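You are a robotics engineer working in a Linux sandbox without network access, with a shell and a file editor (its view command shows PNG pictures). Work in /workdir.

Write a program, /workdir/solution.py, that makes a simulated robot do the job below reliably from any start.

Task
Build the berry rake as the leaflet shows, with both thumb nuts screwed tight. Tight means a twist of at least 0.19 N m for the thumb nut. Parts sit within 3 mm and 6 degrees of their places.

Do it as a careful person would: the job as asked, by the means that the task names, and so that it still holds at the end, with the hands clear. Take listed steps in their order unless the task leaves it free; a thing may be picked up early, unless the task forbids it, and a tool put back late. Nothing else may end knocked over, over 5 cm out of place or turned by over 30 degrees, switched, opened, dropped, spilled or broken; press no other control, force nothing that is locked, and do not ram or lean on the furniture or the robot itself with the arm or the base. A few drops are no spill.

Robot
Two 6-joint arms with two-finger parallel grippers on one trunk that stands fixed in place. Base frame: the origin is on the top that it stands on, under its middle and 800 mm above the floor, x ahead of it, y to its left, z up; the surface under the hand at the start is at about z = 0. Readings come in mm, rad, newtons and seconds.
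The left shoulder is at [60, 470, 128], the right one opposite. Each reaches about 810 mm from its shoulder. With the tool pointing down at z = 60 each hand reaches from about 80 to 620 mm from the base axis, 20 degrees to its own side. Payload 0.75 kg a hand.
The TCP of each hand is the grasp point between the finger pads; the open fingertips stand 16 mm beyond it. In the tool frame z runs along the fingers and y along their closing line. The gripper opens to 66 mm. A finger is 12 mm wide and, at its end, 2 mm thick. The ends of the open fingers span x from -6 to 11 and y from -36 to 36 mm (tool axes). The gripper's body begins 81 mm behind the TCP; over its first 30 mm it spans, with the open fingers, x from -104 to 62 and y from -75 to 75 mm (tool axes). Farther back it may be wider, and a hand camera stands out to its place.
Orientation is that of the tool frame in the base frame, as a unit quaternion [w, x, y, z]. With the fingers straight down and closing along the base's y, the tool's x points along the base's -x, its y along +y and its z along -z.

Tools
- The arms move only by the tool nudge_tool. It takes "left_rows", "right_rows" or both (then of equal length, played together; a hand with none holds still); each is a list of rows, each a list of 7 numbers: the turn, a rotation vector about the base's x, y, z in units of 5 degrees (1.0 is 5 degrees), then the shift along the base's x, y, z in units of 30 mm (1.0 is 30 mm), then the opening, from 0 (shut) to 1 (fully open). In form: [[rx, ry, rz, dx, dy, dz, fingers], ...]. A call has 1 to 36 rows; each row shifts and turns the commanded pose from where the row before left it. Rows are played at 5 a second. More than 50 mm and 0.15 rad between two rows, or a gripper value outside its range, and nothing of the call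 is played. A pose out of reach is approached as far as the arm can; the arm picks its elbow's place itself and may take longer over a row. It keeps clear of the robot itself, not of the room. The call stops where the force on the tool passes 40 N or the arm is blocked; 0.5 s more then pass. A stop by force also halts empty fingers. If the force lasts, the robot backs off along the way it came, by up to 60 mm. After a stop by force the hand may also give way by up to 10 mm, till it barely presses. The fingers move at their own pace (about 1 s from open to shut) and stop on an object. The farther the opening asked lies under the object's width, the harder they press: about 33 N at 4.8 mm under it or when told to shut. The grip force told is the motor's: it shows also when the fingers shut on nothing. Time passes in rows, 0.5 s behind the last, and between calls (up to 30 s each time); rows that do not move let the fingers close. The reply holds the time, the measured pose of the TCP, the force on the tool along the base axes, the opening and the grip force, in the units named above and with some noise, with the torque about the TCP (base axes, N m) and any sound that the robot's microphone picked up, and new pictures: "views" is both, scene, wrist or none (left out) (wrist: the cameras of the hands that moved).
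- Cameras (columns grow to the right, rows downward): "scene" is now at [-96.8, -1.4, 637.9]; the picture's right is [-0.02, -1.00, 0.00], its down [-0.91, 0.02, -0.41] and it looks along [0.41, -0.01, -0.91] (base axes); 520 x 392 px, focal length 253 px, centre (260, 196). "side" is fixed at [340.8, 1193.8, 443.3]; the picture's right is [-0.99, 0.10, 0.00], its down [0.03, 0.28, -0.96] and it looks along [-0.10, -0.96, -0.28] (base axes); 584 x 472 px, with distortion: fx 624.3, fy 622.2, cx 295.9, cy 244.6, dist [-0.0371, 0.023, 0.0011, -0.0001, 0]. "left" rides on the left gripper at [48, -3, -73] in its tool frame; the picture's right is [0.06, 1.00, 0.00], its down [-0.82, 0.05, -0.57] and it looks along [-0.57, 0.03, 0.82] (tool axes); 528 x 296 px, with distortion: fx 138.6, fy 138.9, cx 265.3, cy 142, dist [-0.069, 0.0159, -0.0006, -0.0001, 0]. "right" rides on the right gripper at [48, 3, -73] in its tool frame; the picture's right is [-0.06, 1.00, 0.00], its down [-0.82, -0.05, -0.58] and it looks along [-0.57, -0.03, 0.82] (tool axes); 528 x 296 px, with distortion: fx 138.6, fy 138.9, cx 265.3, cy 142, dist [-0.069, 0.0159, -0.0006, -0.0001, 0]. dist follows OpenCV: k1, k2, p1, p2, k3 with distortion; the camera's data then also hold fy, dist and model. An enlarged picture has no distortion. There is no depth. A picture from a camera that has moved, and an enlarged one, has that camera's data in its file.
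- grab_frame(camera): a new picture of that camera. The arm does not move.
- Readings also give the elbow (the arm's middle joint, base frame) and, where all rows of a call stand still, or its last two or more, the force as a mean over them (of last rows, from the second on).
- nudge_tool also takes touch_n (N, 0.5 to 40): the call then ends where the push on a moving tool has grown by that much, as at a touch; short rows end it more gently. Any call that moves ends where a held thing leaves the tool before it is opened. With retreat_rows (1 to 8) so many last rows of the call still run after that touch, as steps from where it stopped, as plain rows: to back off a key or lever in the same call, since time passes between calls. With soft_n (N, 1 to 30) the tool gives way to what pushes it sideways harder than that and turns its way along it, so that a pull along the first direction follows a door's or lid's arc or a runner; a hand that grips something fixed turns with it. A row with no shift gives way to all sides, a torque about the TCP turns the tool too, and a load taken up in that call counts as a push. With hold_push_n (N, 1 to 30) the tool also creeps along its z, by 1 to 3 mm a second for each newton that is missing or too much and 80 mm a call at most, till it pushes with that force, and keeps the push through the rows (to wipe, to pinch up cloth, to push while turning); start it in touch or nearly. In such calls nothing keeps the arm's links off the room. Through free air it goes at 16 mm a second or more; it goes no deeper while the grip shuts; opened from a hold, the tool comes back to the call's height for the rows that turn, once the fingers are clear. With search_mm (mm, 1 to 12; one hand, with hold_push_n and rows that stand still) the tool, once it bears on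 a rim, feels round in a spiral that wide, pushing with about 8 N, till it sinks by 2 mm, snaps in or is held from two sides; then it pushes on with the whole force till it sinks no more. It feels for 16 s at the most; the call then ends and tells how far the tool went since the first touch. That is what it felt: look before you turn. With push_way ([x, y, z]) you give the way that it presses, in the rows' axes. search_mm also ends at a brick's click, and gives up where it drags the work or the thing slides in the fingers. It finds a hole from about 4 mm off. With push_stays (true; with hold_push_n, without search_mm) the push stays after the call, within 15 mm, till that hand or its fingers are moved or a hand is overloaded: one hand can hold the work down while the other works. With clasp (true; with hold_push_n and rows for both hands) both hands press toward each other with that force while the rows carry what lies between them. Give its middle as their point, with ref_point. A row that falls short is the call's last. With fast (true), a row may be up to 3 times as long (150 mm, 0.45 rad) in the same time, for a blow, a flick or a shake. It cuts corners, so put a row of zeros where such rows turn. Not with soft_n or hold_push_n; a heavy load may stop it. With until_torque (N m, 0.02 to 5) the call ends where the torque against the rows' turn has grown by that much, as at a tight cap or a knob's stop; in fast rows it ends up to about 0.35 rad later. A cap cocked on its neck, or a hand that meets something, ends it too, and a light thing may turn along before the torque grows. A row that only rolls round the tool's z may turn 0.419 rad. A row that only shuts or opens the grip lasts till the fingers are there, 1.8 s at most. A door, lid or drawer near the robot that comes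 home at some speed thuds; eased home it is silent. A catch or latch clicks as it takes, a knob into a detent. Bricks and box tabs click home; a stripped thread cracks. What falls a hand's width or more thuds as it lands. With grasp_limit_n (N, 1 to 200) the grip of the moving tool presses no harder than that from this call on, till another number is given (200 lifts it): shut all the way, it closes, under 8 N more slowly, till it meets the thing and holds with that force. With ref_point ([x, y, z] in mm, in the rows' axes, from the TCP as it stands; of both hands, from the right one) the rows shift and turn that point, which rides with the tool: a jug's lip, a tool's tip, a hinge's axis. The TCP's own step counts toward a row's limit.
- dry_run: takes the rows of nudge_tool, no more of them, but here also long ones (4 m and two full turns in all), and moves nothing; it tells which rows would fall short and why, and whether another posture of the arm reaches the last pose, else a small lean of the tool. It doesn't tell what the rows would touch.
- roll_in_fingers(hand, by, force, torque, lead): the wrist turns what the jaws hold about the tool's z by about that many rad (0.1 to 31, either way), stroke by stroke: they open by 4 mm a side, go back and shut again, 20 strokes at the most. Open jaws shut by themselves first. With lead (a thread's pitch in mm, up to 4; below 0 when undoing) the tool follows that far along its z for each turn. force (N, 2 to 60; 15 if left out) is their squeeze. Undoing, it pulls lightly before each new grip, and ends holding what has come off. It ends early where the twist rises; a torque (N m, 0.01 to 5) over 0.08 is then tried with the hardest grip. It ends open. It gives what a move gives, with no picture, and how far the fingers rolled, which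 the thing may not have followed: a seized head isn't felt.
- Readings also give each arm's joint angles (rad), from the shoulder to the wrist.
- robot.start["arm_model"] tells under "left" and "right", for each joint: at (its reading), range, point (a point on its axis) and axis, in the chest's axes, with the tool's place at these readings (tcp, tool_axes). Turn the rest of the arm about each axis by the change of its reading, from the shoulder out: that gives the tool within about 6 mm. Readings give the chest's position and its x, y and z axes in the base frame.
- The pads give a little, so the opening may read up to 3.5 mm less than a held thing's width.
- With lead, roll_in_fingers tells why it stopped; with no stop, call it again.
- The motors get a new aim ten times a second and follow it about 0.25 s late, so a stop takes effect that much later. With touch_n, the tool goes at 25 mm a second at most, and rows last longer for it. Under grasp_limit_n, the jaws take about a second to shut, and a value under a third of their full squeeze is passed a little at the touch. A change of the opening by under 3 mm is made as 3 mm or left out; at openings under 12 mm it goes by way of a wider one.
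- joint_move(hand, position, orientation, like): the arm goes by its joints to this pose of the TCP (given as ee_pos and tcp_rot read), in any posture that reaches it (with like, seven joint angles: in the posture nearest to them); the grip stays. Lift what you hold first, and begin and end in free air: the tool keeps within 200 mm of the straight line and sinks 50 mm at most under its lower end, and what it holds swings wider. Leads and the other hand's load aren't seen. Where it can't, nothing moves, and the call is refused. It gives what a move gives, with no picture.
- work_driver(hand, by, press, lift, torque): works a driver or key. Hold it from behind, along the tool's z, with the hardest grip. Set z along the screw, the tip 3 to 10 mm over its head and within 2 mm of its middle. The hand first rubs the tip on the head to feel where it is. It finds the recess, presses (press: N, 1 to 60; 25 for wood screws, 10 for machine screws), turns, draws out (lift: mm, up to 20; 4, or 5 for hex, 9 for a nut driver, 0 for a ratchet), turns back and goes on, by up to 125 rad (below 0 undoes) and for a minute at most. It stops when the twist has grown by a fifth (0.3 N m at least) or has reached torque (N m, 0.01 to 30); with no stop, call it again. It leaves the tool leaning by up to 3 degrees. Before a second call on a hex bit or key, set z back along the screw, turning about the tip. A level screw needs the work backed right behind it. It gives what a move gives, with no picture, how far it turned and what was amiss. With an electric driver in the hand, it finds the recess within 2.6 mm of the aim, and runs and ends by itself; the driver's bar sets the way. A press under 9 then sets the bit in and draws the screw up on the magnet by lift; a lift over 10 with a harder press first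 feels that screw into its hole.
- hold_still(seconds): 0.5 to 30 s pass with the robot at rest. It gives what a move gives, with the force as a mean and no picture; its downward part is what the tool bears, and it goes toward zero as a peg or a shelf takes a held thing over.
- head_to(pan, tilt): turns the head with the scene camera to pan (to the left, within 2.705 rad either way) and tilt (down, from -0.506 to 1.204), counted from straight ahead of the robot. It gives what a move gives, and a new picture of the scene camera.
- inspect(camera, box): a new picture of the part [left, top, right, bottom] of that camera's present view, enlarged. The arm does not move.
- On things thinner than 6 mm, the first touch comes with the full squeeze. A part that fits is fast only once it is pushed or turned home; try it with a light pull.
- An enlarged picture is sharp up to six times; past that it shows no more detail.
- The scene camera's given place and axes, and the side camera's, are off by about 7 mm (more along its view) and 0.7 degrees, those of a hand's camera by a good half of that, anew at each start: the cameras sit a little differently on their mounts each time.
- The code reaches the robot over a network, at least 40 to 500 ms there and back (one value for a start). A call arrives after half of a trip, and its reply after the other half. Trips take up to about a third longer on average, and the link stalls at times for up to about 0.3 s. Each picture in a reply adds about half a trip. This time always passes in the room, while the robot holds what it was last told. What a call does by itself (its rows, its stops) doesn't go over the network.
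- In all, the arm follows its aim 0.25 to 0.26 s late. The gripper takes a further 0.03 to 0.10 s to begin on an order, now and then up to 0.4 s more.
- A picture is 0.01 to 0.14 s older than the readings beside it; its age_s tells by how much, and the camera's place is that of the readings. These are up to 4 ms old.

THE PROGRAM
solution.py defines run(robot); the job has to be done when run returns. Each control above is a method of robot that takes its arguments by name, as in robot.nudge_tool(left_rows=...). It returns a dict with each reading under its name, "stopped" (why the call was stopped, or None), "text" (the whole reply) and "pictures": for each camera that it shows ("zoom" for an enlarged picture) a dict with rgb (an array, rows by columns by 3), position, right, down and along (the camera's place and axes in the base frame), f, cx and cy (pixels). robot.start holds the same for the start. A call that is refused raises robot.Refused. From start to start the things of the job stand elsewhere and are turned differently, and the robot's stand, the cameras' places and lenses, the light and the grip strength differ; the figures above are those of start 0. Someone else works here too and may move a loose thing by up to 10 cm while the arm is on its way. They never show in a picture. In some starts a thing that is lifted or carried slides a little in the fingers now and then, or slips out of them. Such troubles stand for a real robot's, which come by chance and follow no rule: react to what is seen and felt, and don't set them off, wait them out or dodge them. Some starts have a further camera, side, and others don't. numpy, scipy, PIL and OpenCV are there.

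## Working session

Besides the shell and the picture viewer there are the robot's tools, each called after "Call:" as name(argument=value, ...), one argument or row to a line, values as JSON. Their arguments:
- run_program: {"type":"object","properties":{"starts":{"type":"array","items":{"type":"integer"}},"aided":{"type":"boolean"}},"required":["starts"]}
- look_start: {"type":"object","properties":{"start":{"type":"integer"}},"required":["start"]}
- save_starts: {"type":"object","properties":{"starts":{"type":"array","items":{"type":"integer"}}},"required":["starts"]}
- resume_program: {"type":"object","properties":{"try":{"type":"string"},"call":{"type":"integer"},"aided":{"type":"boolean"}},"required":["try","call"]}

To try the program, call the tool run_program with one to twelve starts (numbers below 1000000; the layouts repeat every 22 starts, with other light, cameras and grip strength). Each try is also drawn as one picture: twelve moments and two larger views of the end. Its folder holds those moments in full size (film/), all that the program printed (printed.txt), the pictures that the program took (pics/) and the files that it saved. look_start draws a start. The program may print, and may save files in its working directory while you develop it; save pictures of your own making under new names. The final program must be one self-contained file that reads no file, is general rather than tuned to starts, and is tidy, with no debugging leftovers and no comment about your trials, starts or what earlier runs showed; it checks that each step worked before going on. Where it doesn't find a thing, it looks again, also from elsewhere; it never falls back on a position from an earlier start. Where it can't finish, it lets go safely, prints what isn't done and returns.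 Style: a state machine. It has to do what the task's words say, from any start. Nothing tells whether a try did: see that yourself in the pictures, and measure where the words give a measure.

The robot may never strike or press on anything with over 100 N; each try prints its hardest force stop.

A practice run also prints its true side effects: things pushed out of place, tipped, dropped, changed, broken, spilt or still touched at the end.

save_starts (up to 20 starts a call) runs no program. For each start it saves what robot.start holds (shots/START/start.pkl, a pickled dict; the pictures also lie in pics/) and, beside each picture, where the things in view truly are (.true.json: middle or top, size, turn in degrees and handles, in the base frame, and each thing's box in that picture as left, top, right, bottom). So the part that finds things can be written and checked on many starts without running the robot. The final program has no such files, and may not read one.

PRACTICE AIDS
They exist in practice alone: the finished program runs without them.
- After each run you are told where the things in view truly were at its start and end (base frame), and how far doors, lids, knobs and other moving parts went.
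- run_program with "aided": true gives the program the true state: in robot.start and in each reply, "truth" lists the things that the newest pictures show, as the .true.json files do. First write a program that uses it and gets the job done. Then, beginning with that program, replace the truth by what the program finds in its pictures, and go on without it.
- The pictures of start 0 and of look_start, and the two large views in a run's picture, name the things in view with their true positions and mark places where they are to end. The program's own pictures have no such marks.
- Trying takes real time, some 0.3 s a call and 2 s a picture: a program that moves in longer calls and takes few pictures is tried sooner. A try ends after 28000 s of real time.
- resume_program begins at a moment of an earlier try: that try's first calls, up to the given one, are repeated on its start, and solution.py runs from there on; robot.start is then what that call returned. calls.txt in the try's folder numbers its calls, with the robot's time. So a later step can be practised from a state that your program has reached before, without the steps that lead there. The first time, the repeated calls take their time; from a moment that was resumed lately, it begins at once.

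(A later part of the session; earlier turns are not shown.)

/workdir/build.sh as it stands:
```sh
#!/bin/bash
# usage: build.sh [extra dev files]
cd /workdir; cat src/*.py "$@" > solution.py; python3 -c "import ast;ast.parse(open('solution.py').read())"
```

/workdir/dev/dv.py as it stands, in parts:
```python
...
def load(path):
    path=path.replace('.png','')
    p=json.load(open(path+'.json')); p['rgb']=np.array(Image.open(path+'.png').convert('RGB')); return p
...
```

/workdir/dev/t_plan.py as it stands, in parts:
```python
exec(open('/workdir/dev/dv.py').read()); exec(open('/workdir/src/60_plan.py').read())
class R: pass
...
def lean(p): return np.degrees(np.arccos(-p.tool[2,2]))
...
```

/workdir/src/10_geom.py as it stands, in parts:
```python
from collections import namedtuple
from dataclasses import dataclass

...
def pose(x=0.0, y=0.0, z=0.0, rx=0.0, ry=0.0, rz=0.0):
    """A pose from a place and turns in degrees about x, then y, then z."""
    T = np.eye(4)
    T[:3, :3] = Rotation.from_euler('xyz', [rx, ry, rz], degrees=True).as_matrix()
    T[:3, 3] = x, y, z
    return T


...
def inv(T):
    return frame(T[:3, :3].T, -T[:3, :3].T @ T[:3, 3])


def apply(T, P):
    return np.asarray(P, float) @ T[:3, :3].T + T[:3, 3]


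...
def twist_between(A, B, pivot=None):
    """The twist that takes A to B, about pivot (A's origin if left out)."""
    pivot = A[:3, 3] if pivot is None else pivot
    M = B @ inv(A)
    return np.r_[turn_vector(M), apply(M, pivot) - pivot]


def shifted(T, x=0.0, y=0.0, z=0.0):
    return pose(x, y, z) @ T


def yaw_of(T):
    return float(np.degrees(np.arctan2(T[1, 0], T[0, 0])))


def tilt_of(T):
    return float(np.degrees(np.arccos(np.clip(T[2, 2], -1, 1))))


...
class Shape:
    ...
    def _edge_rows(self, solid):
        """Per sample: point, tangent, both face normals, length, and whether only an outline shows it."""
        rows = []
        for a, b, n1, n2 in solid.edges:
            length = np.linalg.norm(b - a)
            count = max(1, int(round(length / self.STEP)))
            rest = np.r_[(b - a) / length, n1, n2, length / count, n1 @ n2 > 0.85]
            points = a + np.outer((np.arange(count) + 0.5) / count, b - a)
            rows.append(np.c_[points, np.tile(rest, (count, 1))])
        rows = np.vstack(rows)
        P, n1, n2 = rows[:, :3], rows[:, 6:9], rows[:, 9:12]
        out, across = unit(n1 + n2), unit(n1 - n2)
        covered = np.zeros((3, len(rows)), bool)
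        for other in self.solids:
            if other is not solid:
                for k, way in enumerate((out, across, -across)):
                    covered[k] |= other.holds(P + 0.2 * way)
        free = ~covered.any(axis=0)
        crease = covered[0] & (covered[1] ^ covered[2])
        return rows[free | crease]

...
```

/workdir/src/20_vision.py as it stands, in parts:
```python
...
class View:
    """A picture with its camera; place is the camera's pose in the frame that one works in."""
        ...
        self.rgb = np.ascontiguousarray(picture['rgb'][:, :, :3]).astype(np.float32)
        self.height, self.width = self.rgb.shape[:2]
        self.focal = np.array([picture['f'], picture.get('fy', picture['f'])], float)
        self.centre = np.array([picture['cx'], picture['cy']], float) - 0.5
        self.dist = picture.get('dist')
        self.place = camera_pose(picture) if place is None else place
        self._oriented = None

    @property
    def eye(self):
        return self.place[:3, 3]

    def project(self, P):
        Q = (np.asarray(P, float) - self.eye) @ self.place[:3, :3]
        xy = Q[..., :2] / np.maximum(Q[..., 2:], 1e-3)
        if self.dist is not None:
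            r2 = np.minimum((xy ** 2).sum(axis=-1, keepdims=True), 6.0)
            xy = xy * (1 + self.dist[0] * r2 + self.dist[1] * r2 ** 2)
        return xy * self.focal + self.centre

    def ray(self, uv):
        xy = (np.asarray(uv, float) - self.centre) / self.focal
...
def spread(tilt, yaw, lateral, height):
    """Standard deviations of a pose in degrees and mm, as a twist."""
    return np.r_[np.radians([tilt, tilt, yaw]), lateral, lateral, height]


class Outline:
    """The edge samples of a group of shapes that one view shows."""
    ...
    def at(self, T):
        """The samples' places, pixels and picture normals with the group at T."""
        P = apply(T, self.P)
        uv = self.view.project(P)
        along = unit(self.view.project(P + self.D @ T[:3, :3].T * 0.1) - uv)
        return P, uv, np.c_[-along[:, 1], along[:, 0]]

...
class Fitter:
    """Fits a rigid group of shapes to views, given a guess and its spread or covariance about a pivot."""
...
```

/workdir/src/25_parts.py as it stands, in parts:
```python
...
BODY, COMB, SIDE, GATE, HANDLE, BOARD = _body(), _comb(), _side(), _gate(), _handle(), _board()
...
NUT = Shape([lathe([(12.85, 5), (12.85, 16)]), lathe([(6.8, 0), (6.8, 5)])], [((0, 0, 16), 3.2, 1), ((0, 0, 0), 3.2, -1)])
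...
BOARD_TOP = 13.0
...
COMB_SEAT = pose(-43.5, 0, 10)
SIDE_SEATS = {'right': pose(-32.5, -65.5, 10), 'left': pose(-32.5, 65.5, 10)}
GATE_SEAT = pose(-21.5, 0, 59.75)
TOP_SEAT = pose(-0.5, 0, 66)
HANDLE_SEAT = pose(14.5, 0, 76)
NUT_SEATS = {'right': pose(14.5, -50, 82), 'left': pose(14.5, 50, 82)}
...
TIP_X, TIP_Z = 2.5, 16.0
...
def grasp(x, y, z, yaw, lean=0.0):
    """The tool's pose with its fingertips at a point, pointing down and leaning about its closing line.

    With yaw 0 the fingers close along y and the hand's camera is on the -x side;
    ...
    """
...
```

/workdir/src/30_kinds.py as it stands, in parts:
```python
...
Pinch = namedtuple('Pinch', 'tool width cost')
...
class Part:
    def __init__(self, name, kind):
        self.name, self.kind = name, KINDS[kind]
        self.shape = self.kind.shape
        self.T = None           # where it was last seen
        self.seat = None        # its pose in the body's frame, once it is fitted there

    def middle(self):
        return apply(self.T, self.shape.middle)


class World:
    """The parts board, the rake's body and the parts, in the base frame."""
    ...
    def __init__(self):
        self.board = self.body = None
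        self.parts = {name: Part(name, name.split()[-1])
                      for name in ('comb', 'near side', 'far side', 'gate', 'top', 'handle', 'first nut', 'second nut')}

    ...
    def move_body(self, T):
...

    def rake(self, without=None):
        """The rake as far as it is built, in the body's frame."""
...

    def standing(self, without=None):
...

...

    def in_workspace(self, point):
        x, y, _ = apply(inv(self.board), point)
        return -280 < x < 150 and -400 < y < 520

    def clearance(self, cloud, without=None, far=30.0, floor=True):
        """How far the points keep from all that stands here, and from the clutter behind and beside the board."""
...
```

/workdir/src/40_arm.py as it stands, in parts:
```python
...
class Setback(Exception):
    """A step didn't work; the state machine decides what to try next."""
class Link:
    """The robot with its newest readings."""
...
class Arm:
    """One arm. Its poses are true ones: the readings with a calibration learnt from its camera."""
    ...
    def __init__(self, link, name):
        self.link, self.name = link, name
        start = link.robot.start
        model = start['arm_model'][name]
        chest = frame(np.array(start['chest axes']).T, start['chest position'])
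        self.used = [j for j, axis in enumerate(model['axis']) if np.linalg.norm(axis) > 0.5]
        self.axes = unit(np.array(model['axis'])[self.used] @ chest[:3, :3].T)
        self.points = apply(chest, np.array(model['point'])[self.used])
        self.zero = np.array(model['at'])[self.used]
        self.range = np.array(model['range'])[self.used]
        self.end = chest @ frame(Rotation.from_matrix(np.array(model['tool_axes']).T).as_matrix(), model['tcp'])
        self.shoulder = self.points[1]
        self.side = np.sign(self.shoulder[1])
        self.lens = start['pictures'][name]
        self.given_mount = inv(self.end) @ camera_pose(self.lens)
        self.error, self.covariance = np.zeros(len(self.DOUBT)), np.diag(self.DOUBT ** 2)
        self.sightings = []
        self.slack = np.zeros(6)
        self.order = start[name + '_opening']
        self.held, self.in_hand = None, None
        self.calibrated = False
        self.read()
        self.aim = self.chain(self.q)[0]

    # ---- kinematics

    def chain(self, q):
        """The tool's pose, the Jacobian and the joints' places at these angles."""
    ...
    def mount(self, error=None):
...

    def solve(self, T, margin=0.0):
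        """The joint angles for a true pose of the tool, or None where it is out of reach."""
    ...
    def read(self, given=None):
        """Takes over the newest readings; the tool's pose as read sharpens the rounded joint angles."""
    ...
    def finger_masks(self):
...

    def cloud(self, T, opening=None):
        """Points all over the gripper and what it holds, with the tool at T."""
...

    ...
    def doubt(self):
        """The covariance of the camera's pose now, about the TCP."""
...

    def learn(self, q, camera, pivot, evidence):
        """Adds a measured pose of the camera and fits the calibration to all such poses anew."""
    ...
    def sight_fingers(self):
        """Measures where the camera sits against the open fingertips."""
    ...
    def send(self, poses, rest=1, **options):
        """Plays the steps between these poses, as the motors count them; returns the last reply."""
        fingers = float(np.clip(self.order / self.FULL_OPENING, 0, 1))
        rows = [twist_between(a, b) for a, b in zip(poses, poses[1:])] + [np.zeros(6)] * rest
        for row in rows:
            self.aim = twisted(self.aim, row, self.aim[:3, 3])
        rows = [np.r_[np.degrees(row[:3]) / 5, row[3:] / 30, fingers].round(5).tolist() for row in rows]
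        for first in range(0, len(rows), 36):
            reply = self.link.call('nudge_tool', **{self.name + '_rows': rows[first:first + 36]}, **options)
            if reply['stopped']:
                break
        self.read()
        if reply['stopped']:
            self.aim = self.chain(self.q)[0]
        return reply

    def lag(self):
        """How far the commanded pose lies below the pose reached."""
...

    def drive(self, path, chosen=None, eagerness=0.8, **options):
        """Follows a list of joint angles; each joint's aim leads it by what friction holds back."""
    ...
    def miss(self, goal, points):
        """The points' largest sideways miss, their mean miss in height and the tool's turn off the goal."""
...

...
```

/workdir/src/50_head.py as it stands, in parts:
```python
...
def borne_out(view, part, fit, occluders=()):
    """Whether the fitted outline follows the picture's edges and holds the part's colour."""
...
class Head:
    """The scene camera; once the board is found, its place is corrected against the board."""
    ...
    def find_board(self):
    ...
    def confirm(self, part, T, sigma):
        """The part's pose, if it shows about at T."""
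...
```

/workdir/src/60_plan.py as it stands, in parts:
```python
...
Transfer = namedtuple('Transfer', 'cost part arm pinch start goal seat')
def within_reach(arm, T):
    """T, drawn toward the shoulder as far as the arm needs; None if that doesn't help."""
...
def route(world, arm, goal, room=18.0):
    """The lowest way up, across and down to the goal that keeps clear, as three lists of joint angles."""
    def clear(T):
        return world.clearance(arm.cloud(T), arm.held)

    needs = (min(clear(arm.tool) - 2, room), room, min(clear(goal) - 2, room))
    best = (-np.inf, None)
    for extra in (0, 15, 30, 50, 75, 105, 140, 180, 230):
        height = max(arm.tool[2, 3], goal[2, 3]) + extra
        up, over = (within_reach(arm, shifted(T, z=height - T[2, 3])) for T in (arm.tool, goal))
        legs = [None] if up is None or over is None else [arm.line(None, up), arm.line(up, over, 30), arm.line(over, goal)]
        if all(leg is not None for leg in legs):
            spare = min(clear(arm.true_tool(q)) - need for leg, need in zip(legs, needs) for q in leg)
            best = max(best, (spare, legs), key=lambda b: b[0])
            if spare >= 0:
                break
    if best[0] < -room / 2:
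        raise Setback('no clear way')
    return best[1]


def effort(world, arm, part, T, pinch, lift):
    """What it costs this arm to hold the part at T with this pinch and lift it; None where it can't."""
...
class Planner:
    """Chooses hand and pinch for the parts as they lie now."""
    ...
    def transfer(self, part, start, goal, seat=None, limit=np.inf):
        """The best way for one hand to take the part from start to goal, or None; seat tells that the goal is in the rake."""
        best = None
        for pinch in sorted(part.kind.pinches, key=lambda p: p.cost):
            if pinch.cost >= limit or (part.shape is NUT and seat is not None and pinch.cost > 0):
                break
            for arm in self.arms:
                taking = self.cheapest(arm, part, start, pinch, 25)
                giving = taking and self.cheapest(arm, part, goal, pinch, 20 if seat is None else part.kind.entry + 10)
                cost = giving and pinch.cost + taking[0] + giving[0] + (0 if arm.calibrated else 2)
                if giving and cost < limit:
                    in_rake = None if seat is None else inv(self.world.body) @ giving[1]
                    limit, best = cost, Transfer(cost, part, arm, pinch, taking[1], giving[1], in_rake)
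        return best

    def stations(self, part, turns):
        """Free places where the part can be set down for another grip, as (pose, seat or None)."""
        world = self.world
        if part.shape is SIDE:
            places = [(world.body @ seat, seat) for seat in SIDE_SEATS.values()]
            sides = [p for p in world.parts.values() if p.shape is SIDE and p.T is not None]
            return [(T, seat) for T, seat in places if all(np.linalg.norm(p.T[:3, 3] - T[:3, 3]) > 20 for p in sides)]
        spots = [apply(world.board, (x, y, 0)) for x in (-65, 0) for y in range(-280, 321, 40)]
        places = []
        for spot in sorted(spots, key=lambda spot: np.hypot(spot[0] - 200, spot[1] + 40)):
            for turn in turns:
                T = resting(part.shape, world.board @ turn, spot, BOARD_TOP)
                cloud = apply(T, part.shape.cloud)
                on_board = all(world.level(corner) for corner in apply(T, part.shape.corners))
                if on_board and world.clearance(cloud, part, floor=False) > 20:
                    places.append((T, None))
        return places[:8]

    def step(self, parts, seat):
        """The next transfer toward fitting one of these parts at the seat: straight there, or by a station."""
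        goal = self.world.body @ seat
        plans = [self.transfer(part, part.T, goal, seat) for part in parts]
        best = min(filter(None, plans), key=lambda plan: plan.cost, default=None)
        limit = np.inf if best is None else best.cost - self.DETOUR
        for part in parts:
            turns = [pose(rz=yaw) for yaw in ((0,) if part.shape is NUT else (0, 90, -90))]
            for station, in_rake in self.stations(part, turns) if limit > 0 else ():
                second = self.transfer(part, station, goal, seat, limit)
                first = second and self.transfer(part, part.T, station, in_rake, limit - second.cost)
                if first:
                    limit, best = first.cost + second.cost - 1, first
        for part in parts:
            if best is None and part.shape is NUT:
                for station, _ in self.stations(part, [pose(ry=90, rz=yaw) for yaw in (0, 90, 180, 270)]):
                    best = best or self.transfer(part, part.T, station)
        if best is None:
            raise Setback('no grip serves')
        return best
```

```bash
cd /workdir && python3 - <<'E'
p='src/30_kinds.py'; s=open(p).read()
s=s.replace('''    def in_workspace(self, point):''','''    def in_the_way(self, part, T):
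        """Whether a part lying at T is on the ground that the finished rake takes up, or hard by it."""
        x, y, _ = apply(inv(self.body) @ T, part.shape.cloud).T
        return bool(((x > -140) & (x < 60) & (np.abs(y) < 84)).any())

    def in_workspace(self, point):''')
s=s.replace('''        self.seat = None        # its pose in the body's frame, once it is fitted there
''','''        self.seat = None        # its pose in the body's frame, once it is fitted there
        self.tight = False
''')
open(p,'w').write(s)
p='src/60_plan.py'; s=open(p).read()
s=s.replace(" + (0 if arm.calibrated else 2)","")
s=s.replace("if on_board and world.clearance(cloud, part, floor=False) > 20:","if on_board and not world.in_the_way(part, T) and world.clearance(cloud, part, floor=False) > 20:")
s=s.replace('''    def step(self, parts, seat):''','''    def aside(self, part):
        """A transfer that sets the part down, upright if it can, out of the way."""
        for tilt in (0, 90) if part.shape is NUT else (0,):
            turns = [pose(ry=tilt, rz=yaw) for yaw in (0, 90, 180, 270)[:1 if part.shape is NUT and not tilt else 4]]
            best = None
            for station, in_rake in self.stations(part, turns):
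                best = self.transfer(part, part.T, station, in_rake, np.inf if best is None else best.cost - 1) or best
            if best:
                return best
        return None

    def step(self, parts, seat):''')
s=s.replace('''            if best is None and part.shape is NUT:
                for station, _ in self.stations(part, [pose(ry=90, rz=yaw) for yaw in (0, 90, 180, 270)]):
                    best = best or self.transfer(part, part.T, station)
''','''            best = best or self.aside(part)
''')
s=s.replace('''        if best is None:
            raise Setback('no grip serves')
        return best
''','''        return best
''')
open(p,'w').write(s)
p='src/40_arm.py'; s=open(p).read()
s=s.replace("        self.calibrated = False\n","")
s=s.replace('''            self.aim = self.chain(self.q)[0]
        return reply
''','''            self.aim, self.slack = self.chain(self.q)[0], np.zeros(6)
            if not options:
                raise Setback('the %s arm was stopped: %s' % (self.name, reply['stopped']))
        return reply
''')
open(p,'w').write(s)
E
cat > src/70_hand.py <<'E'


# ---------------------------------------------------------------- what a hand does

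class Hand:
    """The skills of one arm."""
    # Views of the board for calibration, in the board's frame: x, y, z, yaw, lean.
    LOOKS = {'right': ((0, -20, 150, 0, 0), (32, -40, 150, 90, 0), (40, -230, 130, 90, 0), (0, -130, 140, 180, 0),
                       (-50, -40, 140, 0, 25), (30, -30, 140, -70, 0), (-40, 150, 120, 40, 20)),
             'left': ((0, 240, 140, 0, 0), (40, 150, 140, -90, 0), (30, 330, 120, -90, 0), (-20, 60, 150, -50, 20),
                      (20, 220, 130, 70, 0), (0, 40, 150, 0, 0))}

    def __init__(self, arm, world):
        self.arm, self.world, self.pinch = arm, world, None
        self.rest = grasp(200, 470 * arm.side, 290, 0)

    # ---- going about

    def travel(self, goal):
        for leg in route(self.world, self.arm, goal):
            if np.abs(leg[-1] - self.arm.q).max() > 0.012:
                self.arm.drive(leg)
                self.check_hold()

    def above(self, T, height, least=0.0):
        """T raised by that height, or as much of it as the arm reaches."""
        for up in np.linspace(height, least, 6):
            if self.arm.solve(shifted(T, z=up)) is not None:
                return shifted(T, z=up)
        raise Setback('out of reach')

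    def park(self):
        arm = self.arm
        if np.linalg.norm(arm.tool[:3, 3] - self.rest[:3, 3]) < 40:
            return
        if self.world.board is not None:
            return self.travel(self.rest)
        arm.move(within_reach(arm, shifted(arm.tool, z=self.rest[2, 3] - arm.tool[2, 3])), 30)
        arm.move(self.rest, 35)

    def calibrate(self):
        """Learns the arm's and its camera's errors from several views of the board."""
        arm, world = self.arm, self.world
        loose = [world.parts[name].shape for name in ('comb', 'first nut')]
        group = [(shape, T) for shape, T in world.standing() if shape not in loose]
        fingers_seen, good = arm.sight_fingers(), 0
        for look in self.LOOKS[arm.name]:
            goal = within_reach(arm, world.board @ grasp(*look))
            if goal is None or world.clearance(arm.cloud(goal)) < 25:
                continue
            self.travel(goal)
            arm.send([], rest=1)
            fingers_seen = fingers_seen or arm.sight_fingers()
            view, pivot = arm.view(), arm.tool[:3, 3]
            fit = Fitter([view], group, np.eye(4), arm.doubt(), arm.finger_masks(), pivot).search(100 if good < 2 else 20)
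            if fit.good(0.42, 120):
                arm.learn(arm.q, inv(fit.T) @ view.place, pivot, fit.evidence)
                good += 1
        if good < 3 or not fingers_seen:
            raise Setback('the %s arm could not be calibrated' % arm.name)

    # ---- looking

    def view_of(self, shape, T, margin=12.0):
        grown = shape.corners + margin * np.sign(shape.corners - shape.middle)
        return self.arm.view(self.ahead(apply(T, grown)))

    def ahead(self, points):
        """The points, those behind the camera drawn forward."""
        camera = self.arm.tool @ self.arm.mount()
        local = apply(inv(camera), points)
        local[:, 2] = np.maximum(local[:, 2], 30)
        return apply(camera, local)

    def sight_part(self, part, sigma):
        """Refits a part that should lie about where it was last seen; False if it doesn't show there."""
        view = self.view_of(part.shape, part.T, 10 + 1.5 * sigma[3])
        hiding = self.arm.finger_masks() + self.world.standing(part)
        fit = Fitter([view], part.shape, part.T, sigma, hiding, part.middle()).search()
        seen = borne_out(view, part, fit, hiding)
        if seen:
            part.T = fit.T
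        return seen

    def sight_held(self, view, doubt=1.0):
        """Measures how the part lies in the fingers."""
        arm, part = self.arm, self.arm.held
        sigma = np.r_[np.radians([1.2, 3.0, 1.2]), 2.0, 0.6, 2.0] * doubt
        if part.shape in (GATE, HANDLE, NUT):
            sigma[0] *= 2
        pivot = apply(arm.tool, (TIP_X, 0, TIP_Z - 4))
        hiding = arm.finger_masks() + [(shape, self.world.body @ seat) for shape, seat in self.world.rake(part)]
        fit = Fitter([view], part.shape, arm.tool @ arm.in_hand, sigma, hiding, pivot, arm.tool).search(40)
        if not borne_out(view, part, fit, hiding):
            raise Setback('the %s does not show in the fingers' % part.name)
        arm.in_hand = inv(arm.tool) @ fit.T

    def sight_rake(self, view, without=None):
        """Measures where the rake stands."""
        arm, world = self.arm, self.world
        hiding = arm.finger_masks() + ([(arm.held.shape, arm.tool @ arm.in_hand)] if arm.held else [])
        if without is not None:
            hiding.append((without.shape, without.T))
        pivot = apply(world.body, (0, 0, 40))
        fit = Fitter([view], world.rake(without), world.body, spread(0.6, 1.5, 3, 1.5), hiding, pivot).search(30)
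        if not fit.good(0.36, 60):
            raise Setback('the rake does not show where it stood')
        world.move_body(fit.T)

    # ---- holding

    def check_hold(self):
        if self.arm.held is not None and self.arm.opening < self.pinch.width - 5:
            raise Setback('the %s has left the fingers' % self.arm.held.name)

    def sink(self, depth, firmness=5.0, step=4.0):
        """Lowers the tool by that depth, or till it is borne; returns how far it went."""
        arm = self.arm
        start, short = arm.tool, 0.0
        while True:
            gone = start[2, 3] - arm.tool[2, 3]
            if gone > depth - 0.6 or short > firmness:
                return gone
            down = min(step, depth - gone + 0.3)
            arm.move(shifted(start, z=-gone - down))
            went = start[2, 3] - arm.tool[2, 3] - gone
            short = max(0.0, short + down - went) if went < 0.6 * down else 0.0
            self.pressed = short

    def ease(self):
        """Takes back the push that the last sinking built up."""
        if self.pressed > 1:
            self.arm.send([self.arm.aim, shifted(self.arm.aim, z=self.pressed)])
        self.pressed = 0.0

    def approach(self, plan):
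        """Goes over the part and looks; returns whether the planned pinch still serves."""
        arm, part, pinch = self.arm, plan.part, plan.pinch
        part.T, arm.order = plan.start, min(pinch.width + 14, arm.FULL_OPENING)
        self.travel(self.above(part.T @ pinch.tool, 45, 25))
        if not self.sight_part(part, spread(4, 4, 6, 7)):
            raise Setback('the %s is not where it was' % part.name)
        if effort(self.world, arm, part, part.T, pinch, 22) is None:
            return False
        arm.settle(shifted(part.T @ pinch.tool, z=22), within=2.0, height=3.0)
        self.sight_part(part, spread(1.5, 1.5, 1.5, 1.5))
        return True

    def pick(self, plan):
        arm, part, pinch = self.arm, plan.part, plan.pinch
        tool = part.T @ pinch.tool
        if self.world.clearance(arm.cloud(tool), part) < 5:
            arm.grip(pinch.width + 8)
        arm.settle(shifted(tool, z=13), within=1.0, height=2.0)
        arm.settle(tool, within=1.0, height=0.8, tries=8)
        sideways, up, _ = arm.miss(tool, [(TIP_X, 0, TIP_Z)])
        if sideways > 3 or abs(up) > 2.5:
            raise Setback('the fingers did not get round the %s' % part.name)
        arm.grip(0)
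        if abs(arm.opening - pinch.width + 1.5) > 3.5:
            raise Setback('the fingers shut to %.1f mm on the %s' % (arm.opening, part.name))
        in_hand = inv(arm.tool) @ part.T
        in_hand[1, 3] -= apply(in_hand, apply(pinch.tool, (TIP_X, 0, TIP_Z - 4)))[1]
        arm.held, arm.in_hand, self.pinch = part, in_hand, pinch
        part.T, part.seat = None, None
        arm.move(self.above(arm.tool, 28, 20), 5.0)
        self.check_hold()
        self.sight_held(self.view_of(part.shape, arm.tool @ arm.in_hand, 6), 1.5)

    def let_go(self):
        """Opens the fingers a little and draws them up and away."""
        arm, part = self.arm, self.arm.held
        part.T, arm.held = arm.tool @ arm.in_hand, None
        arm.grip(self.pinch.width + 8)
        arm.move(self.above(arm.tool, 30, 15), 6.0)

    def set_down(self, plan):
        """Sets the held part down at a station on the board."""
        arm, part = self.arm, self.arm.held
        self.travel(self.above(plan.goal @ inv(arm.in_hand), 20, 12))
        self.sight_held(self.view_of(part.shape, arm.tool @ arm.in_hand, 6))
        arm.settle(shifted(plan.goal, z=6) @ inv(arm.in_hand), within=2.5, height=1.5, tries=4)
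        self.sink(apply(arm.tool @ arm.in_hand, part.shape.cloud)[:, 2].min() - BOARD_TOP + 1.5, 2.5, 3.0)
        self.ease()
        self.let_go()

    # ---- fitting

    def over_seat(self, seat, height, offset=(0.0, 0.0)):
        """The tool's pose that has the held part that high over its seat."""
        return self.world.body @ shifted(seat, *offset, height) @ inv(self.arm.in_hand)

    def height_over(self, seat):
        arm = self.arm
        return float(apply(inv(self.world.body @ seat) @ arm.tool @ arm.in_hand, arm.held.kind.marks)[:, 2].mean())

    def sight_both(self):
        view = self.arm.view()
        self.sight_held(view)
        self.sight_rake(view)

    def line_up(self, seat, height, offset=(0.0, 0.0), within=None):
        kind = self.arm.held.kind
        return self.arm.settle(self.over_seat(seat, height, offset), apply(self.arm.in_hand, kind.marks), within or 0.7 * kind.play, 1.0, 20)

    def fit_in(self, seat):
        """Lowers the held part into its seat."""
        arm, kind = self.arm, self.arm.held.kind
        self.travel(self.above(self.over_seat(seat, kind.entry), 16, 8))
        self.sight_both()
        self.line_up(seat, kind.entry + 4, within=1.5)
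        for attempt in range(8):
            self.sight_both()
            self.line_up(seat, kind.entry + 2.5)
            self.sink(self.height_over(seat) + 1.0)
            self.check_hold()
            if self.height_over(seat) < 2.0:
                self.ease()
                return
            self.ease()
            self.line_up(seat, kind.entry + 4, within=1.5)
        raise Setback('the %s does not go in' % arm.held.name)

    def check_seated(self, part, seat):
        """Looks at a part just fitted; returns how far it is off its seat in mm and degrees."""
        view = self.arm.view()
        part.T = self.world.body @ seat
        self.sight_rake(view, part)
        hiding = self.arm.finger_masks() + self.world.standing(part)
        fit = Fitter([view], part.shape, self.world.body @ seat, spread(2, 1.5, 1.5, 3), hiding, part.middle()).search()
        if not borne_out(view, part, fit, hiding):
            raise Setback('the %s does not show in its seat' % part.name)
        part.T = fit.T
        off = twist_between(self.world.body @ seat, fit.T, part.middle())
        return np.linalg.norm(off[3:]), np.degrees(np.linalg.norm(off[:3]))
E
cat > src/80_job.py <<'E'


# ---------------------------------------------------------------- the job

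Step = namedtuple('Step', 'name parts seat')
SIDES, NUTS = ('near side', 'far side'), ('first nut', 'second nut')
STEPS = (Step('comb', ('comb',), COMB_SEAT),
         Step('right side', SIDES, SIDE_SEATS['right']), Step('left side', SIDES, SIDE_SEATS['left']),
         Step('gate', ('gate',), GATE_SEAT), Step('top board', ('top',), TOP_SEAT), Step('handle', ('handle',), HANDLE_SEAT),
         Step('right nut', NUTS, NUT_SEATS['right']), Step('left nut', NUTS, NUT_SEATS['left']))


class State(Enum):
    SURVEY = auto()
    CALIBRATE = auto()
    CHOOSE = auto()
    LOCATE = auto()
    PLAN = auto()
    PICK = auto()
    SET_DOWN = auto()
    FIT = auto()
    SCREW = auto()
    VERIFY = auto()
    RECOVER = auto()
    FINISH = auto()
    END = auto()


class Job:
    """The state machine; each state is the method of its name and returns the next state."""
    PATIENCE = 4

    def __init__(self, robot):
        self.link, self.world = Link(robot), World()
        self.head = Head(self.link, self.world)
        self.hands = {name: Hand(Arm(self.link, name), self.world) for name in ('right', 'left')}
        self.step = self.transfer = None
        self.setbacks = 0

    def run(self, state=State.SURVEY):
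        while state is not State.END:
            try:
                state = getattr(self, state.name.lower())()
            except (Setback, self.link.robot.Refused) as trouble:
                print('%s: %s' % (state.name.lower(), trouble))
                self.setbacks += 1
                state = State.RECOVER if self.setbacks <= self.PATIENCE else State.END

    @property
    def hand(self):
        return self.hands[self.transfer.arm.name]

    def fitted(self, step):
        """The part that sits at this step's seat, if any."""
        for name in step.parts:
            part = self.world.parts[name]
            if part.seat is not None and np.allclose(part.seat[:3, 3], step.seat[:3, 3], atol=1):
                return part
        return None

    def candidates(self):
        """The parts that may serve for the present step."""
        taken = [self.fitted(step) for step in STEPS[:STEPS.index(self.step)]]
        return [self.world.parts[name] for name in self.step.parts if self.world.parts[name] not in taken]

    def park(self):
        for hand in self.hands.values():
            hand.park()

    def survey(self):
        self.park()
        self.head.find_board()
        for name in ('comb',) + NUTS:
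            self.world.parts[name].T = self.head.search(self.world.parts[name])
        return State.CALIBRATE

    def calibrate(self):
        for hand in reversed(self.hands.values()):
            hand.calibrate()
            hand.park()
        return State.CHOOSE

    def choose(self):
        self.step = next((step for step in STEPS if self.fitted(step) is None), None)
        return State.FINISH if self.step is None else State.LOCATE

    def locate(self):
        """Makes sure of where the parts for this step lie, and of the loose ones that could be in their way."""
        self.park()
        wanted = self.candidates()
        loose = [self.world.parts[name] for name in NUTS if STEPS.index(self.step) < 3]
        missing = []
        for part in wanted + loose:
            if part.seat is None:
                seen = None if part.T is None else self.head.confirm(part, part.T, spread(2, 2, 2, 2))
                if seen is None:
                    part.T = None
                    missing.append(part)
        for part in missing:
            part.T = self.head.search(part)
        if all(part.T is None for part in wanted):
            raise Setback('no %s is to be seen' % self.step.name)
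        return State.PLAN

    def plan(self):
        world = self.world
        planner = Planner(world, [hand.arm for hand in self.hands.values()])
        wanted = [part for part in self.candidates() if part.T is not None]
        blocking = [part for part in world.parts.values() if part.T is not None and part.seat is None
                    and part not in wanted and part.shape is NUT and world.in_the_way(part, part.T)]
        self.transfer = blocking and planner.aside(blocking[0]) or planner.step(wanted, self.step.seat)
        if self.transfer is None:
            raise Setback('no grip serves for the %s' % self.step.name)
        return State.PICK

    def pick(self):
        for hand in self.hands.values():
            if hand is not self.hand:
                hand.park()
        if not self.hand.approach(self.transfer):
            return State.PLAN
        self.hand.pick(self.transfer)
        return State.SET_DOWN if self.transfer.seat is None else State.FIT

    def set_down(self):
        self.hand.set_down(self.transfer)
        return State.CHOOSE

    def fit(self):
        if self.transfer.part.shape is NUT:
            return State.SCREW
        self.hand.fit_in(self.transfer.seat)
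        self.hand.let_go()
        return State.VERIFY

    def screw(self):
        return State.END

    def verify(self):
        part, seat = self.transfer.part, self.transfer.seat
        distance, turn = self.hand.check_seated(part, seat)
        print('the %s sits %.1f mm and %.1f degrees off its place' % (part.name, distance, turn))
        if distance > 2.5 or turn > 4:
            raise Setback('the %s is not home' % part.name)
        part.seat = seat
        return State.CHOOSE

    def recover(self):
        return State.END

    def finish(self):
        self.park()
        return State.END


def run(robot):
    Job(robot).run()
E
sed -i 's/^from dataclasses import dataclass$/from dataclasses import dataclass\nfrom enum import Enum, auto/' src/10_geom.py
python3 - <<'E'
p='/workdir/src/80_job.py'; s=open(p).read()
s=s.replace("taken = [self.fitted(step) for step in STEPS[:STEPS.index(self.step)]]","taken = [self.fitted(step) for step in STEPS[:self.number]]")
s=s.replace("if STEPS.index(self.step) < 3]","if self.number < 3]")
s=s.replace('''        self.step = next((step for step in STEPS if self.fitted(step) is None), None)
        return State.FINISH if self.step is None else State.LOCATE''','''        self.number = next((n for n, step in enumerate(STEPS) if self.fitted(step) is None), None)
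        return State.FINISH if self.number is None else State.LOCATE''')
s=s.replace("self.step = self.transfer = None","self.number = self.transfer = None")
s=s.replace('''    @property
    def hand(self):''','''    @property
    def step(self):
        return STEPS[self.number]

    @property
    def hand(self):''')
open(p,'w').write(s)
p='/workdir/src/70_hand.py'; s=open(p).read()
s=s.replace("self.arm, self.world, self.pinch = arm, world, None","self.arm, self.world, self.pinch, self.pressed = arm, world, None, 0.0")
open(p,'w').write(s)
E
cat > dev/hooks.py <<'E'


# ======== DEV HOOKS
import pickle, sys, time, os
from PIL import Image
_LOG = open('log.txt', 'w'); _N = [0, 0]; _JOB = [None]; _TRUTH = {}
def log(*a):
    j = _JOB[0]
    print('[%d %.0f]' % (_N[0], j.link.readings['clock'] if j else 0), *a, file=_LOG, flush=True)
np.set_printoptions(suppress=True, linewidth=200, precision=2)
def tw(t): return np.r_[np.degrees(t[:3]), t[3:]].round(2)
_print = print
def print(*a, **k):
    if 'file' in k: return _print(*a, **k)
    log('PRINT', *a)
    if not str(a[0]).startswith('the ') or LOUD: _print('[%d]' % _N[0], *a)
LOUD = False
_call = Link.call
def call(self, tool, **k):
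    _N[0] += 1
    r = _call(self, tool, **k)
    t = r.get('truth')
    if t:
        for x in (t if isinstance(t, list) else t['things']): _TRUTH.setdefault(_N[0], []).append(x)
    if r.get('stopped'): log('STOPPED', tool, r['stopped'])
    if tool not in ('nudge_tool', 'inspect', 'head_to') or 'ound' in r['text']: log('TEXT', tool, {a: b for a, b in k.items() if 'rows' not in a}, ' / '.join(l for l in r['text'].split('\n') if not l.startswith(('left_', 'right_', 'chest', 'head', 'clock')))[:400])
    return r
Link.call = call
def _overlay(view, group, T, occ, name):
    im = (255 * (view.rgb / 255) ** 0.7).astype(np.uint8); s = 1.5
    im = cv2.resize(im, None, fx=s, fy=s, interpolation=cv2.INTER_CUBIC)
    o = Outline(view, group, T, occ, 900)
    for u, v in o.at(T)[1] if len(o.P) else ():
        cv2.circle(im, (int(((u + .5) * s - .5) * 16), int(((v + .5) * s - .5) * 16)), 12, (0, 255, 0), -1, cv2.LINE_AA, 4)
    Image.fromarray(im).save(name, quality=88)
_search = Fitter.search
def search(self, *a, **k):
    f = _search(self, *a, **k); who = sys._getframe(1).f_code.co_name; _N[1] += 1
    name = 'f%03d_%s.jpg' % (_N[1], who)
    log('  fit', name, 'match %.2f n %d' % (f.match, f.count), tw(twist_between(self.guess, f.T, self.pivot)))
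    _overlay(self.views[0], self.group, f.T, self.occluders, name)
    return f
Fitter.search = search
_identify = identify
def identify(view, part, point, world):
    f = _identify(view, part, point, world); _N[1] += 1; name = 'f%03d_identify.jpg' % _N[1]
    if f.T is not None:
        log('  identify', name, part.name, 'match %.2f n %d' % (f.match, f.count), apply(f.T, part.shape.middle), 'yaw %.0f tilt %.0f' % (yaw_of(f.T), tilt_of(f.T)))
        _overlay(view, [(part.shape, np.eye(4))], f.T, [], name)
    return f
_settle = Arm.settle
def settle(self, goal, points=((TIP_X, 0, TIP_Z),), *a, **k):
    n = _N[0]; r = _settle(self, goal, points, *a, **k)
    log('  settle', r, _N[0] - n, '%.2f/%.1f/%.1f' % self.miss(goal, points)); return r
Arm.settle = settle
_move = Arm.move
def move(self, goal, *a, **k):
    before = self.tool; r = _move(self, goal, *a, **k)
    if sys._getframe(1).f_code.co_name == 'sink':
        log('    sink want %.1f went %.1f' % (before[2, 3] - goal[2, 3], before[2, 3] - self.tool[2, 3]), 'off', tw(twist_between(goal, self.tool)), 'lag %.1f' % self.lag(), 'F', self.force)
    return r
Arm.move = move
_grip = Arm.grip
def grip(self, o, **k):
    r = _grip(self, o, **k); log('  grip %.1f -> %.1f force %.0f' % (o, r, self.link.readings[self.name + '_gripper_force'])); return r
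Arm.grip = grip
def _dump(job, name):
    w = job.world
    d = dict(n=_N[0], state=name, number=job.number, board=w.board, body=w.body, corr=job.head.correction, whole=job.head.whole,
             parts={k: (p.T, p.seat, p.tight) for k, p in w.parts.items()}, start={k: v for k, v in job.link.robot.start.items() if k != 'truth'}, hands={})
    d['whole'] = None if d['whole'] is None else dict(vars(d['whole']))
    d['start']['pictures'] = {k: v for k, v in d['start']['pictures'].items() if k in ('left', 'right')}
    for k, h in job.hands.items():
        a = h.arm
        d['hands'][k] = dict(error=a.error, covariance=a.covariance, slack=a.slack, order=a.order, aim=a.aim, in_hand=a.in_hand, held=a.held and a.held.name, pinch=h.pinch and tuple(h.pinch))
    t = job.transfer
    d['transfer'] = t and (t.cost, t.part.name, t.arm.name, tuple(t.pinch), t.start, t.goal, t.seat)
    pickle.dump(d, open('state_%d.pkl' % _N[0], 'wb'))
def restore(robot, path):
    d = pickle.load(open(path, 'rb')); now = robot.start
    class R:
        start = d['start']; Refused = robot.Refused
        def __getattr__(s, n): return getattr(robot, n)
    job = Job(R()); _JOB[0] = job; w = job.world; _N[0] = d['n']
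    job.link.readings = now if 'left_ee_pos' in now else job.link.call('hold_still', seconds=0.5)
    job.number, w.board, w.body, job.head.correction = d['number'], d['board'], d['body'], d['corr']
    job.head.whole = View.__new__(View); vars(job.head.whole).update(d['whole'])
    for k, v in d['parts'].items(): w.parts[k].T, w.parts[k].seat, w.parts[k].tight = v
    for k, v in d['hands'].items():
        h = job.hands[k]; a = h.arm
        a.error, a.covariance, a.slack, a.order, a.aim, a.in_hand = (v[x] for x in ('error', 'covariance', 'slack', 'order', 'aim', 'in_hand'))
        a.held = v['held'] and w.parts[v['held']]; h.pinch = v['pinch'] and Pinch(*v['pinch']); a.read()
    t = d['transfer']
    job.transfer = t and Transfer(t[0], w.parts[t[1]], job.hands[t[2]].arm, Pinch(*t[3]), *t[4:])
    return job, State[d['state'].upper()]
for _s in State:
    if _s is not State.END:
        def _wrap(name, f):
            def g(self):
                _JOB[0] = self
                t = self.transfer
                log('==', name.upper(), '' if name not in ('pick',) else '%s %s cost %.1f lean %.0f yaw %.0f ->' % (t.part.name, t.arm.name, t.cost, np.degrees(np.arccos(-t.pinch.tool[2, 2])), yaw_of(t.start @ t.pinch.tool @ pose(ry=180))) + str(t.goal[:3, 3]))
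                if name in ('locate', 'pick', 'fit', 'screw', 'recover', 'set_down', 'verify', 'finish'): _dump(self, name)
                return f(self)
            return g
        setattr(Job, _s.name.lower(), _wrap(_s.name.lower(), getattr(Job, _s.name.lower())))
E
./build.sh dev/hooks.py && echo ok
```

```text
ok
```

Call:
run_program(
  starts=[16],
)

```text
start 16: the program ran to its end; ended at 58 s after 41 calls; force stops 0; side effects: none; picture: runs/008_start16/film.png
truly, at the start (base frame, mm): steel comb middle [263.0, -105.0, 20.0], turned -90.0 degrees; red side middle [383.0, -15.0, 41.0], turned -90.0 degrees; red side middle [328.0, -15.0, 41.0], turned -90.0 degrees; blue gate middle [223.0, -405.0, 30.0], turned -90.0 degrees; top board middle [363.0, -427.0, 28.0], turned -90.0 degrees; rake handle middle [346.0, -555.0, 42.0], turned 0.0 degrees; thumb nut middle [175.0, -82.0, 10.0], turned -19.0 degrees; thumb nut middle [271.0, -16.0, 21.0], turned 47.0 degrees; measuring jug middle [475.0, 440.0, 73.0], turned 0.0 degrees; plant label middle [328.0, 435.0, 1.0], turned -90.0 degrees; ball of twine middle [316.0, 347.0, 35.0], turned -96.0 degrees; dry leaf middle [426.0, 639.0, 2.0], turned -48.0 degrees; potting scoop middle [220.0, 346.0, 21.0], turned -91.0 degrees; measuring spoon middle [510.0, 306.0, 4.0], turned -25.0 degrees; small spray bottle trigger middle [280.0, -714.0, 180.0], turned to -0.0 degrees (shut 0.0, open 20.0); mycorrhizae pouch middle [459.0, 178.0, 54.0], turned -121.0 degrees
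truly, at the end (base frame, mm): steel comb middle [263.0, -105.0, 20.0], turned -90.0 degrees; red side middle [383.0, -15.0, 41.0], turned -90.0 degrees; red side middle [328.0, -15.0, 41.0], turned -90.0 degrees; blue gate middle [223.0, -405.0, 30.0], turned -90.0 degrees; top board middle [363.0, -427.0, 28.0], turned -90.0 degrees; rake handle middle [346.0, -555.0, 42.0], turned 0.0 degrees; thumb nut middle [175.0, -82.0, 10.0], turned -19.0 degrees; thumb nut middle [271.0, -16.0, 21.0], turned 47.0 degrees; pouch top middle [519.0, 143.0, 127.0]; mycorrhizae pouch middle [459.0, 178.0, 54.0], turned -121.0 degrees; rake body middle [330.0, -255.0, 62.0], turned -90.0 degrees; rake parts board middle [298.0, -255.0, 15.0], turned -90.0 degrees; small spray bottle middle [270.0, -685.0, 112.0], turned 110.0 degrees; worm castings sack middle [643.0, 29.0, 106.0], turned -125.0 degrees; ball of twine middle [316.0, 347.0, 35.0], turned -96.0 degrees; berry rake leaflet middle [525.0, -355.0, 133.0], turned -90.0 degrees
truly, parts that move: small spray bottle trigger turns from 0 (shut) to 20 (open) degrees: -0 at the start, -0 to -0 on the way, -0 at the end
[41] calibrate: row 1 steps farther than a row can; nothing moved
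```

```bash
cd /workdir && cat runs/008_start16/log.txt | cut -c1-200 && python3 - <<'E'
p='src/40_arm.py'; s=open(p).read()
s=s.replace('''        rows = [twist_between(a, b) for a, b in zip(poses, poses[1:])] + [np.zeros(6)] * rest
''','''        rows = []
        for step in map(twist_between, poses, poses[1:]):
            count = int(max(np.linalg.norm(step[:3]) / 0.145, np.linalg.norm(step[3:]) / 48)) + 1
            rows += [step / count] * count
        rows += [np.zeros(6)] * rest
''')
open(p,'w').write(s)
E
./build.sh dev/hooks.py
```

```text
[0 0] == SURVEY 
[7 9]   fit f001_find_board.jpg match 0.64 n 681 [ 0.2  -0.11  0.1  -0.94  9.19  8.8 ]
[7 9]   fit f002_find_board.jpg match 0.69 n 1775 [ 0.21 -0.2   0.03 -1.08  0.28  1.81]
[10 9]   identify f003_identify.jpg comb match 0.58 n 1029 [ 258.53 -109.04   22.13] yaw 0 tilt 0
[13 9]   identify f004_identify.jpg first nut match 0.87 n 57 [172.58 -86.56  10.46] yaw 179 tilt 32
[16 9]   identify f005_identify.jpg second nut match 0.83 n 59 [268.88 -20.54  19.45] yaw 1 tilt 1
[16 9] == CALIBRATE 
[17 9]   fit f006_sight_fingers.jpg match 0.70 n 82 [ 0.18 -0.19  0.24 -1.48 -3.16 -0.46]
[21 27]   fit f007_calibrate.jpg match 0.74 n 603 [ 0.46 -2.62 -0.35  4.37  1.93 -0.44]
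[26 35]   fit f008_calibrate.jpg match 0.68 n 579 [ 0.34  0.15  0.07 -0.79 -1.16  0.35]
[30 41]   fit f009_calibrate.jpg match 0.66 n 504 [-0.   -0.   -0.02  1.04 -1.42 -0.06]
[35 48]   fit f010_calibrate.jpg match 0.72 n 630 [ 0.05  0.18 -0.03 -0.16 -0.06  0.41]
[39 56]   fit f011_calibrate.jpg match 0.70 n 627 [ 0.03 -0.26  0.08 -0.52  0.54 -0.16]
[41 58] PRINT calibrate: row 1 steps farther than a row can; nothing moved
[41 58] == RECOVER 
```

Call:
run_program(
  starts=[16],
)

```text
start 16: the program ran to its end; ended at 224 s after 137 calls; force stops 0; side effects: rake side is still touched; picture: runs/009_start16/film.png
truly, at the start (base frame, mm): steel comb middle [263.0, -105.0, 20.0], turned -90.0 degrees; red side middle [383.0, -15.0, 41.0], turned -90.0 degrees; red side middle [328.0, -15.0, 41.0], turned -90.0 degrees; blue gate middle [223.0, -405.0, 30.0], turned -90.0 degrees; top board middle [363.0, -427.0, 28.0], turned -90.0 degrees; rake handle middle [346.0, -555.0, 42.0], turned 0.0 degrees; thumb nut middle [175.0, -82.0, 10.0], turned -19.0 degrees; thumb nut middle [271.0, -16.0, 21.0], turned 47.0 degrees; measuring jug middle [475.0, 440.0, 73.0], turned 0.0 degrees; plant label middle [328.0, 435.0, 1.0], turned -90.0 degrees; ball of twine middle [316.0, 347.0, 35.0], turned -96.0 degrees; dry leaf middle [426.0, 639.0, 2.0], turned -48.0 degrees; potting scoop middle [220.0, 346.0, 21.0], turned -91.0 degrees; measuring spoon middle [510.0, 306.0, 4.0], turned -25.0 degrees; small spray bottle trigger middle [280.0, -714.0, 180.0], turned to -0.0 degrees (shut 0.0, open 20.0); mycorrhizae pouch middle [459.0, 178.0, 54.0], turned -121.0 degrees
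truly, at the end (base frame, mm): steel comb middle [252.0, -254.0, 30.0], turned -91.0 degrees; red side middle [383.0, -15.0, 41.0], turned -90.0 degrees; red side middle [297.0, -322.0, 78.0], turned -1.0 degrees; blue gate middle [223.0, -405.0, 30.0], turned -90.0 degrees; top board middle [363.0, -427.0, 28.0], turned -90.0 degrees; rake handle middle [346.0, -555.0, 42.0], turned 0.0 degrees; thumb nut middle [175.0, -82.0, 10.0], turned -19.0 degrees; thumb nut middle [263.0, 54.0, 21.0], turned 48.0 degrees; rake body middle [331.0, -254.0, 62.0], turned -90.0 degrees; rake parts board middle [298.0, -255.0, 15.0], turned -90.0 degrees; berry rake leaflet middle [525.0, -355.0, 133.0], turned -90.0 degrees; potting scoop middle [220.0, 346.0, 21.0], turned -91.0 degrees; ball of twine middle [316.0, 347.0, 35.0], turned -96.0 degrees; plant label middle [328.0, 435.0, 1.0], turned -90.0 degrees; measuring jug middle [475.0, 440.0, 73.0], turned 0.0 degrees; small spray bottle middle [270.0, -685.0, 112.0], turned 110.0 degrees
truly, parts that move: small spray bottle trigger turns from 0 (shut) to 20 (open) degrees: -0 at the start, -0 to -0 on the way, -0 at the end
[137] fit: the near side does not show in the fingers
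```

```bash
cd /workdir && sed -n '/CHOOSE/,$p' runs/009_start16/log.txt | cut -c1-200; cat > tools/mt.py <<'E'
import sys,glob
from PIL import Image, ImageDraw
# mt.py run cols scale numbers...
run,cols,s=sys.argv[1],int(sys.argv[2]),float(sys.argv[3])
d=glob.glob(f'/workdir/runs/{run}*')[0]
fs=[glob.glob(f'{d}/f{int(n):03d}_*')[0] if n.isdigit() else glob.glob(f'{d}/{n}')[0] for n in sys.argv[4:]]
ims=[Image.open(f).convert('RGB') for f in fs]; ims=[i.resize((int(i.width*s),int(i.height*s)),Image.LANCZOS) for i in ims]
w=max(i.width for i in ims);h=max(i.height for i in ims)
W=Image.new('RGB',(w*cols,h*((len(ims)+cols-1)//cols)))
for k,(i,f) in enumerate(zip(ims,fs)):
    ImageDraw.Draw(i).text((3,3),f.split('/')[-1][:-4],fill=(255,0,255)); W.paste(i,(w*(k%cols),h*(k//cols)))
W.save('/tmp/o.png')
E
```

```text
[79 132] == CHOOSE 
[79 132] == LOCATE 
[80 132]   fit f021_confirm.jpg match 0.58 n 1029 [-0.02  0.   -0.01  0.01  0.    0.05]
[81 132]   fit f022_confirm.jpg match 0.87 n 57 [ 0.2   0.21  0.11 -0.03  0.07 -0.06]
[82 132]   fit f023_confirm.jpg match 0.85 n 59 [-0.01  0.01  0.05  0.03  0.02 -0.1 ]
[82 132] == PLAN 
[82 132] == PICK comb right cost 3.0 lean 15 yaw 90 ->[ 283.65 -259.04   23.  ]
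[85 141]   fit f024_sight_part.jpg match 0.63 n 841 [ 0.71 -0.17 -0.07  1.55 -0.61 -1.67]
[86 144]   settle True 1 0.97/1.1/0.1
[87 144]   fit f025_sight_part.jpg match 0.63 n 744 [ 0.02 -0.17  0.09  0.37  0.02 -0.24]
[88 146]   settle True 1 0.78/-0.4/0.3
[90 149]   settle True 2 0.82/0.4/0.3
[91 151]   grip 0.0 -> 21.2 force 33
[93 153]   fit f026_sight_held.jpg match 0.53 n 594 [-0.68 -0.26 -0.08  0.05 -0.35  0.12]
[93 153] == FIT 
[97 159]   fit f027_sight_held.jpg match 0.55 n 556 [ 0.02  0.24  0.11 -0.04  0.   -0.04]
[97 159]   fit f028_sight_rake.jpg match 0.68 n 195 [-0.03 -0.3  -0.19  0.22 -0.58 -0.15]
[98 161]   settle True 1 1.05/-0.2/0.1
[99 161]   fit f029_sight_held.jpg match 0.55 n 553 [-0.22  0.25  0.07 -0.03 -0.07  0.05]
[99 161]   fit f030_sight_rake.jpg match 0.65 n 209 [ 0.1  -0.2  -0.06  0.15 -0.05 -0.11]
[102 166]   settle True 3 0.15/0.4/0.4
[103 168]     sink want 4.0 went 2.4 off [ 0.11 -0.35  0.38  0.62  0.24  1.57] lag 3.1 F [ 0.6 -0.5  3.3]
[104 169]     sink want 4.0 went 4.6 off [ 0.22  0.11 -0.12 -0.37  0.59 -0.64] lag 2.4 F [1.1 0.1 2.7]
[105 170]     sink want 4.0 went 3.6 off [-0.12 -0.02  0.08 -0.3  -0.57  0.41] lag 2.9 F [0.9 0.6 2.1]
[106 172]     sink want 4.0 went 4.3 off [-0.11  0.42  0.15 -0.37  0.25 -0.34] lag 2.5 F [-0.4  0.3  1.8]
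[107 173]     sink want 4.0 went 4.0 off [-0.08 -0.18 -0.    0.55 -0.21  0.03] lag 2.5 F [0.5 0.3 3.4]
[108 174]     sink want 2.5 went 0.4 off [ 0.09 -0.31 -0.22  0.77  0.04  2.05] lag 4.5 F [ 0.4 -2.2 12.5]
[109 176]     sink want 2.0 went -0.0 off [ 0.45 -0.32 -0.17  0.57  0.53  2.08] lag 6.5 F [ 0.4 -2.7 13.5]
[110 177]     sink want 2.1 went 0.2 off [0.18 0.16 0.08 0.74 0.83 1.91] lag 5.9 F [-5.8 -6.6 14.3]
[112 180]   grip 29.8 -> 30.4 force 0
[113 182] == VERIFY 
[114 182]   fit f031_sight_rake.jpg match 0.62 n 302 [-0.07  0.1  -0.35  0.16  0.96 -0.07]
[114 182]   fit f032_check_seated.jpg match 0.60 n 758 [ 0.46 -0.01 -0.06 -0.53 -0.51  1.19]
[114 182] PRINT the comb sits 1.4 mm and 0.5 degrees off its place
[114 182] == CHOOSE 
[114 182] == LOCATE 
[118 191]   fit f033_confirm.jpg match 0.84 n 236 [-0.11 -0.56 -0.01  0.62 -0.35 -0.57]
[119 191]   fit f034_confirm.jpg match 0.84 n 235 [-0.12 -0.7  -0.01  0.46 -0.35 -0.4 ]
[120 191]   fit f035_confirm.jpg match 0.85 n 57 [ 0.22  0.11  0.12 -0.01  0.06 -0.03]
[121 191]   fit f036_confirm.jpg match 0.85 n 59 [ 0.02 -0.02  0.05  0.04  0.04 -0.1 ]
[121 191] == PLAN 
[121 191] == PICK near side right cost 0.2 lean 0 yaw 90 ->[ 294.85 -323.85   22.45]
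[124 201]   fit f037_sight_part.jpg match 0.79 n 114 [ 0.88  0.05  0.06 -0.11  1.33 -2.63]
[125 204]   settle True 1 0.86/0.6/0.5
[126 204]   fit f038_sight_part.jpg match 0.73 n 106 [-0.09  0.13 -0.15  0.17 -0.15  0.35]
[127 206]   settle True 1 0.71/1.0/0.4
[130 210]   settle True 3 0.71/0.5/0.2
[131 212]   grip 0.0 -> 6.8 force 33
[133 214]   fit f039_sight_held.jpg match 0.67 n 99 [-0.4   0.03 -0.27  0.08 -0.32  1.16]
[133 214] == FIT 
[137 223]   fit f040_sight_held.jpg match 0.57 n 87 [ 0.6  -0.58  0.09  1.03 -0.13  1.63]
[137 223] PRINT fit: the near side does not show in the fingers
[137 223] == RECOVER 
```

```bash
cd /workdir && python3 tools/mt.py 009 3 0.75 25 26 29 30 32 38 39 40
```

```text
(no output)
```

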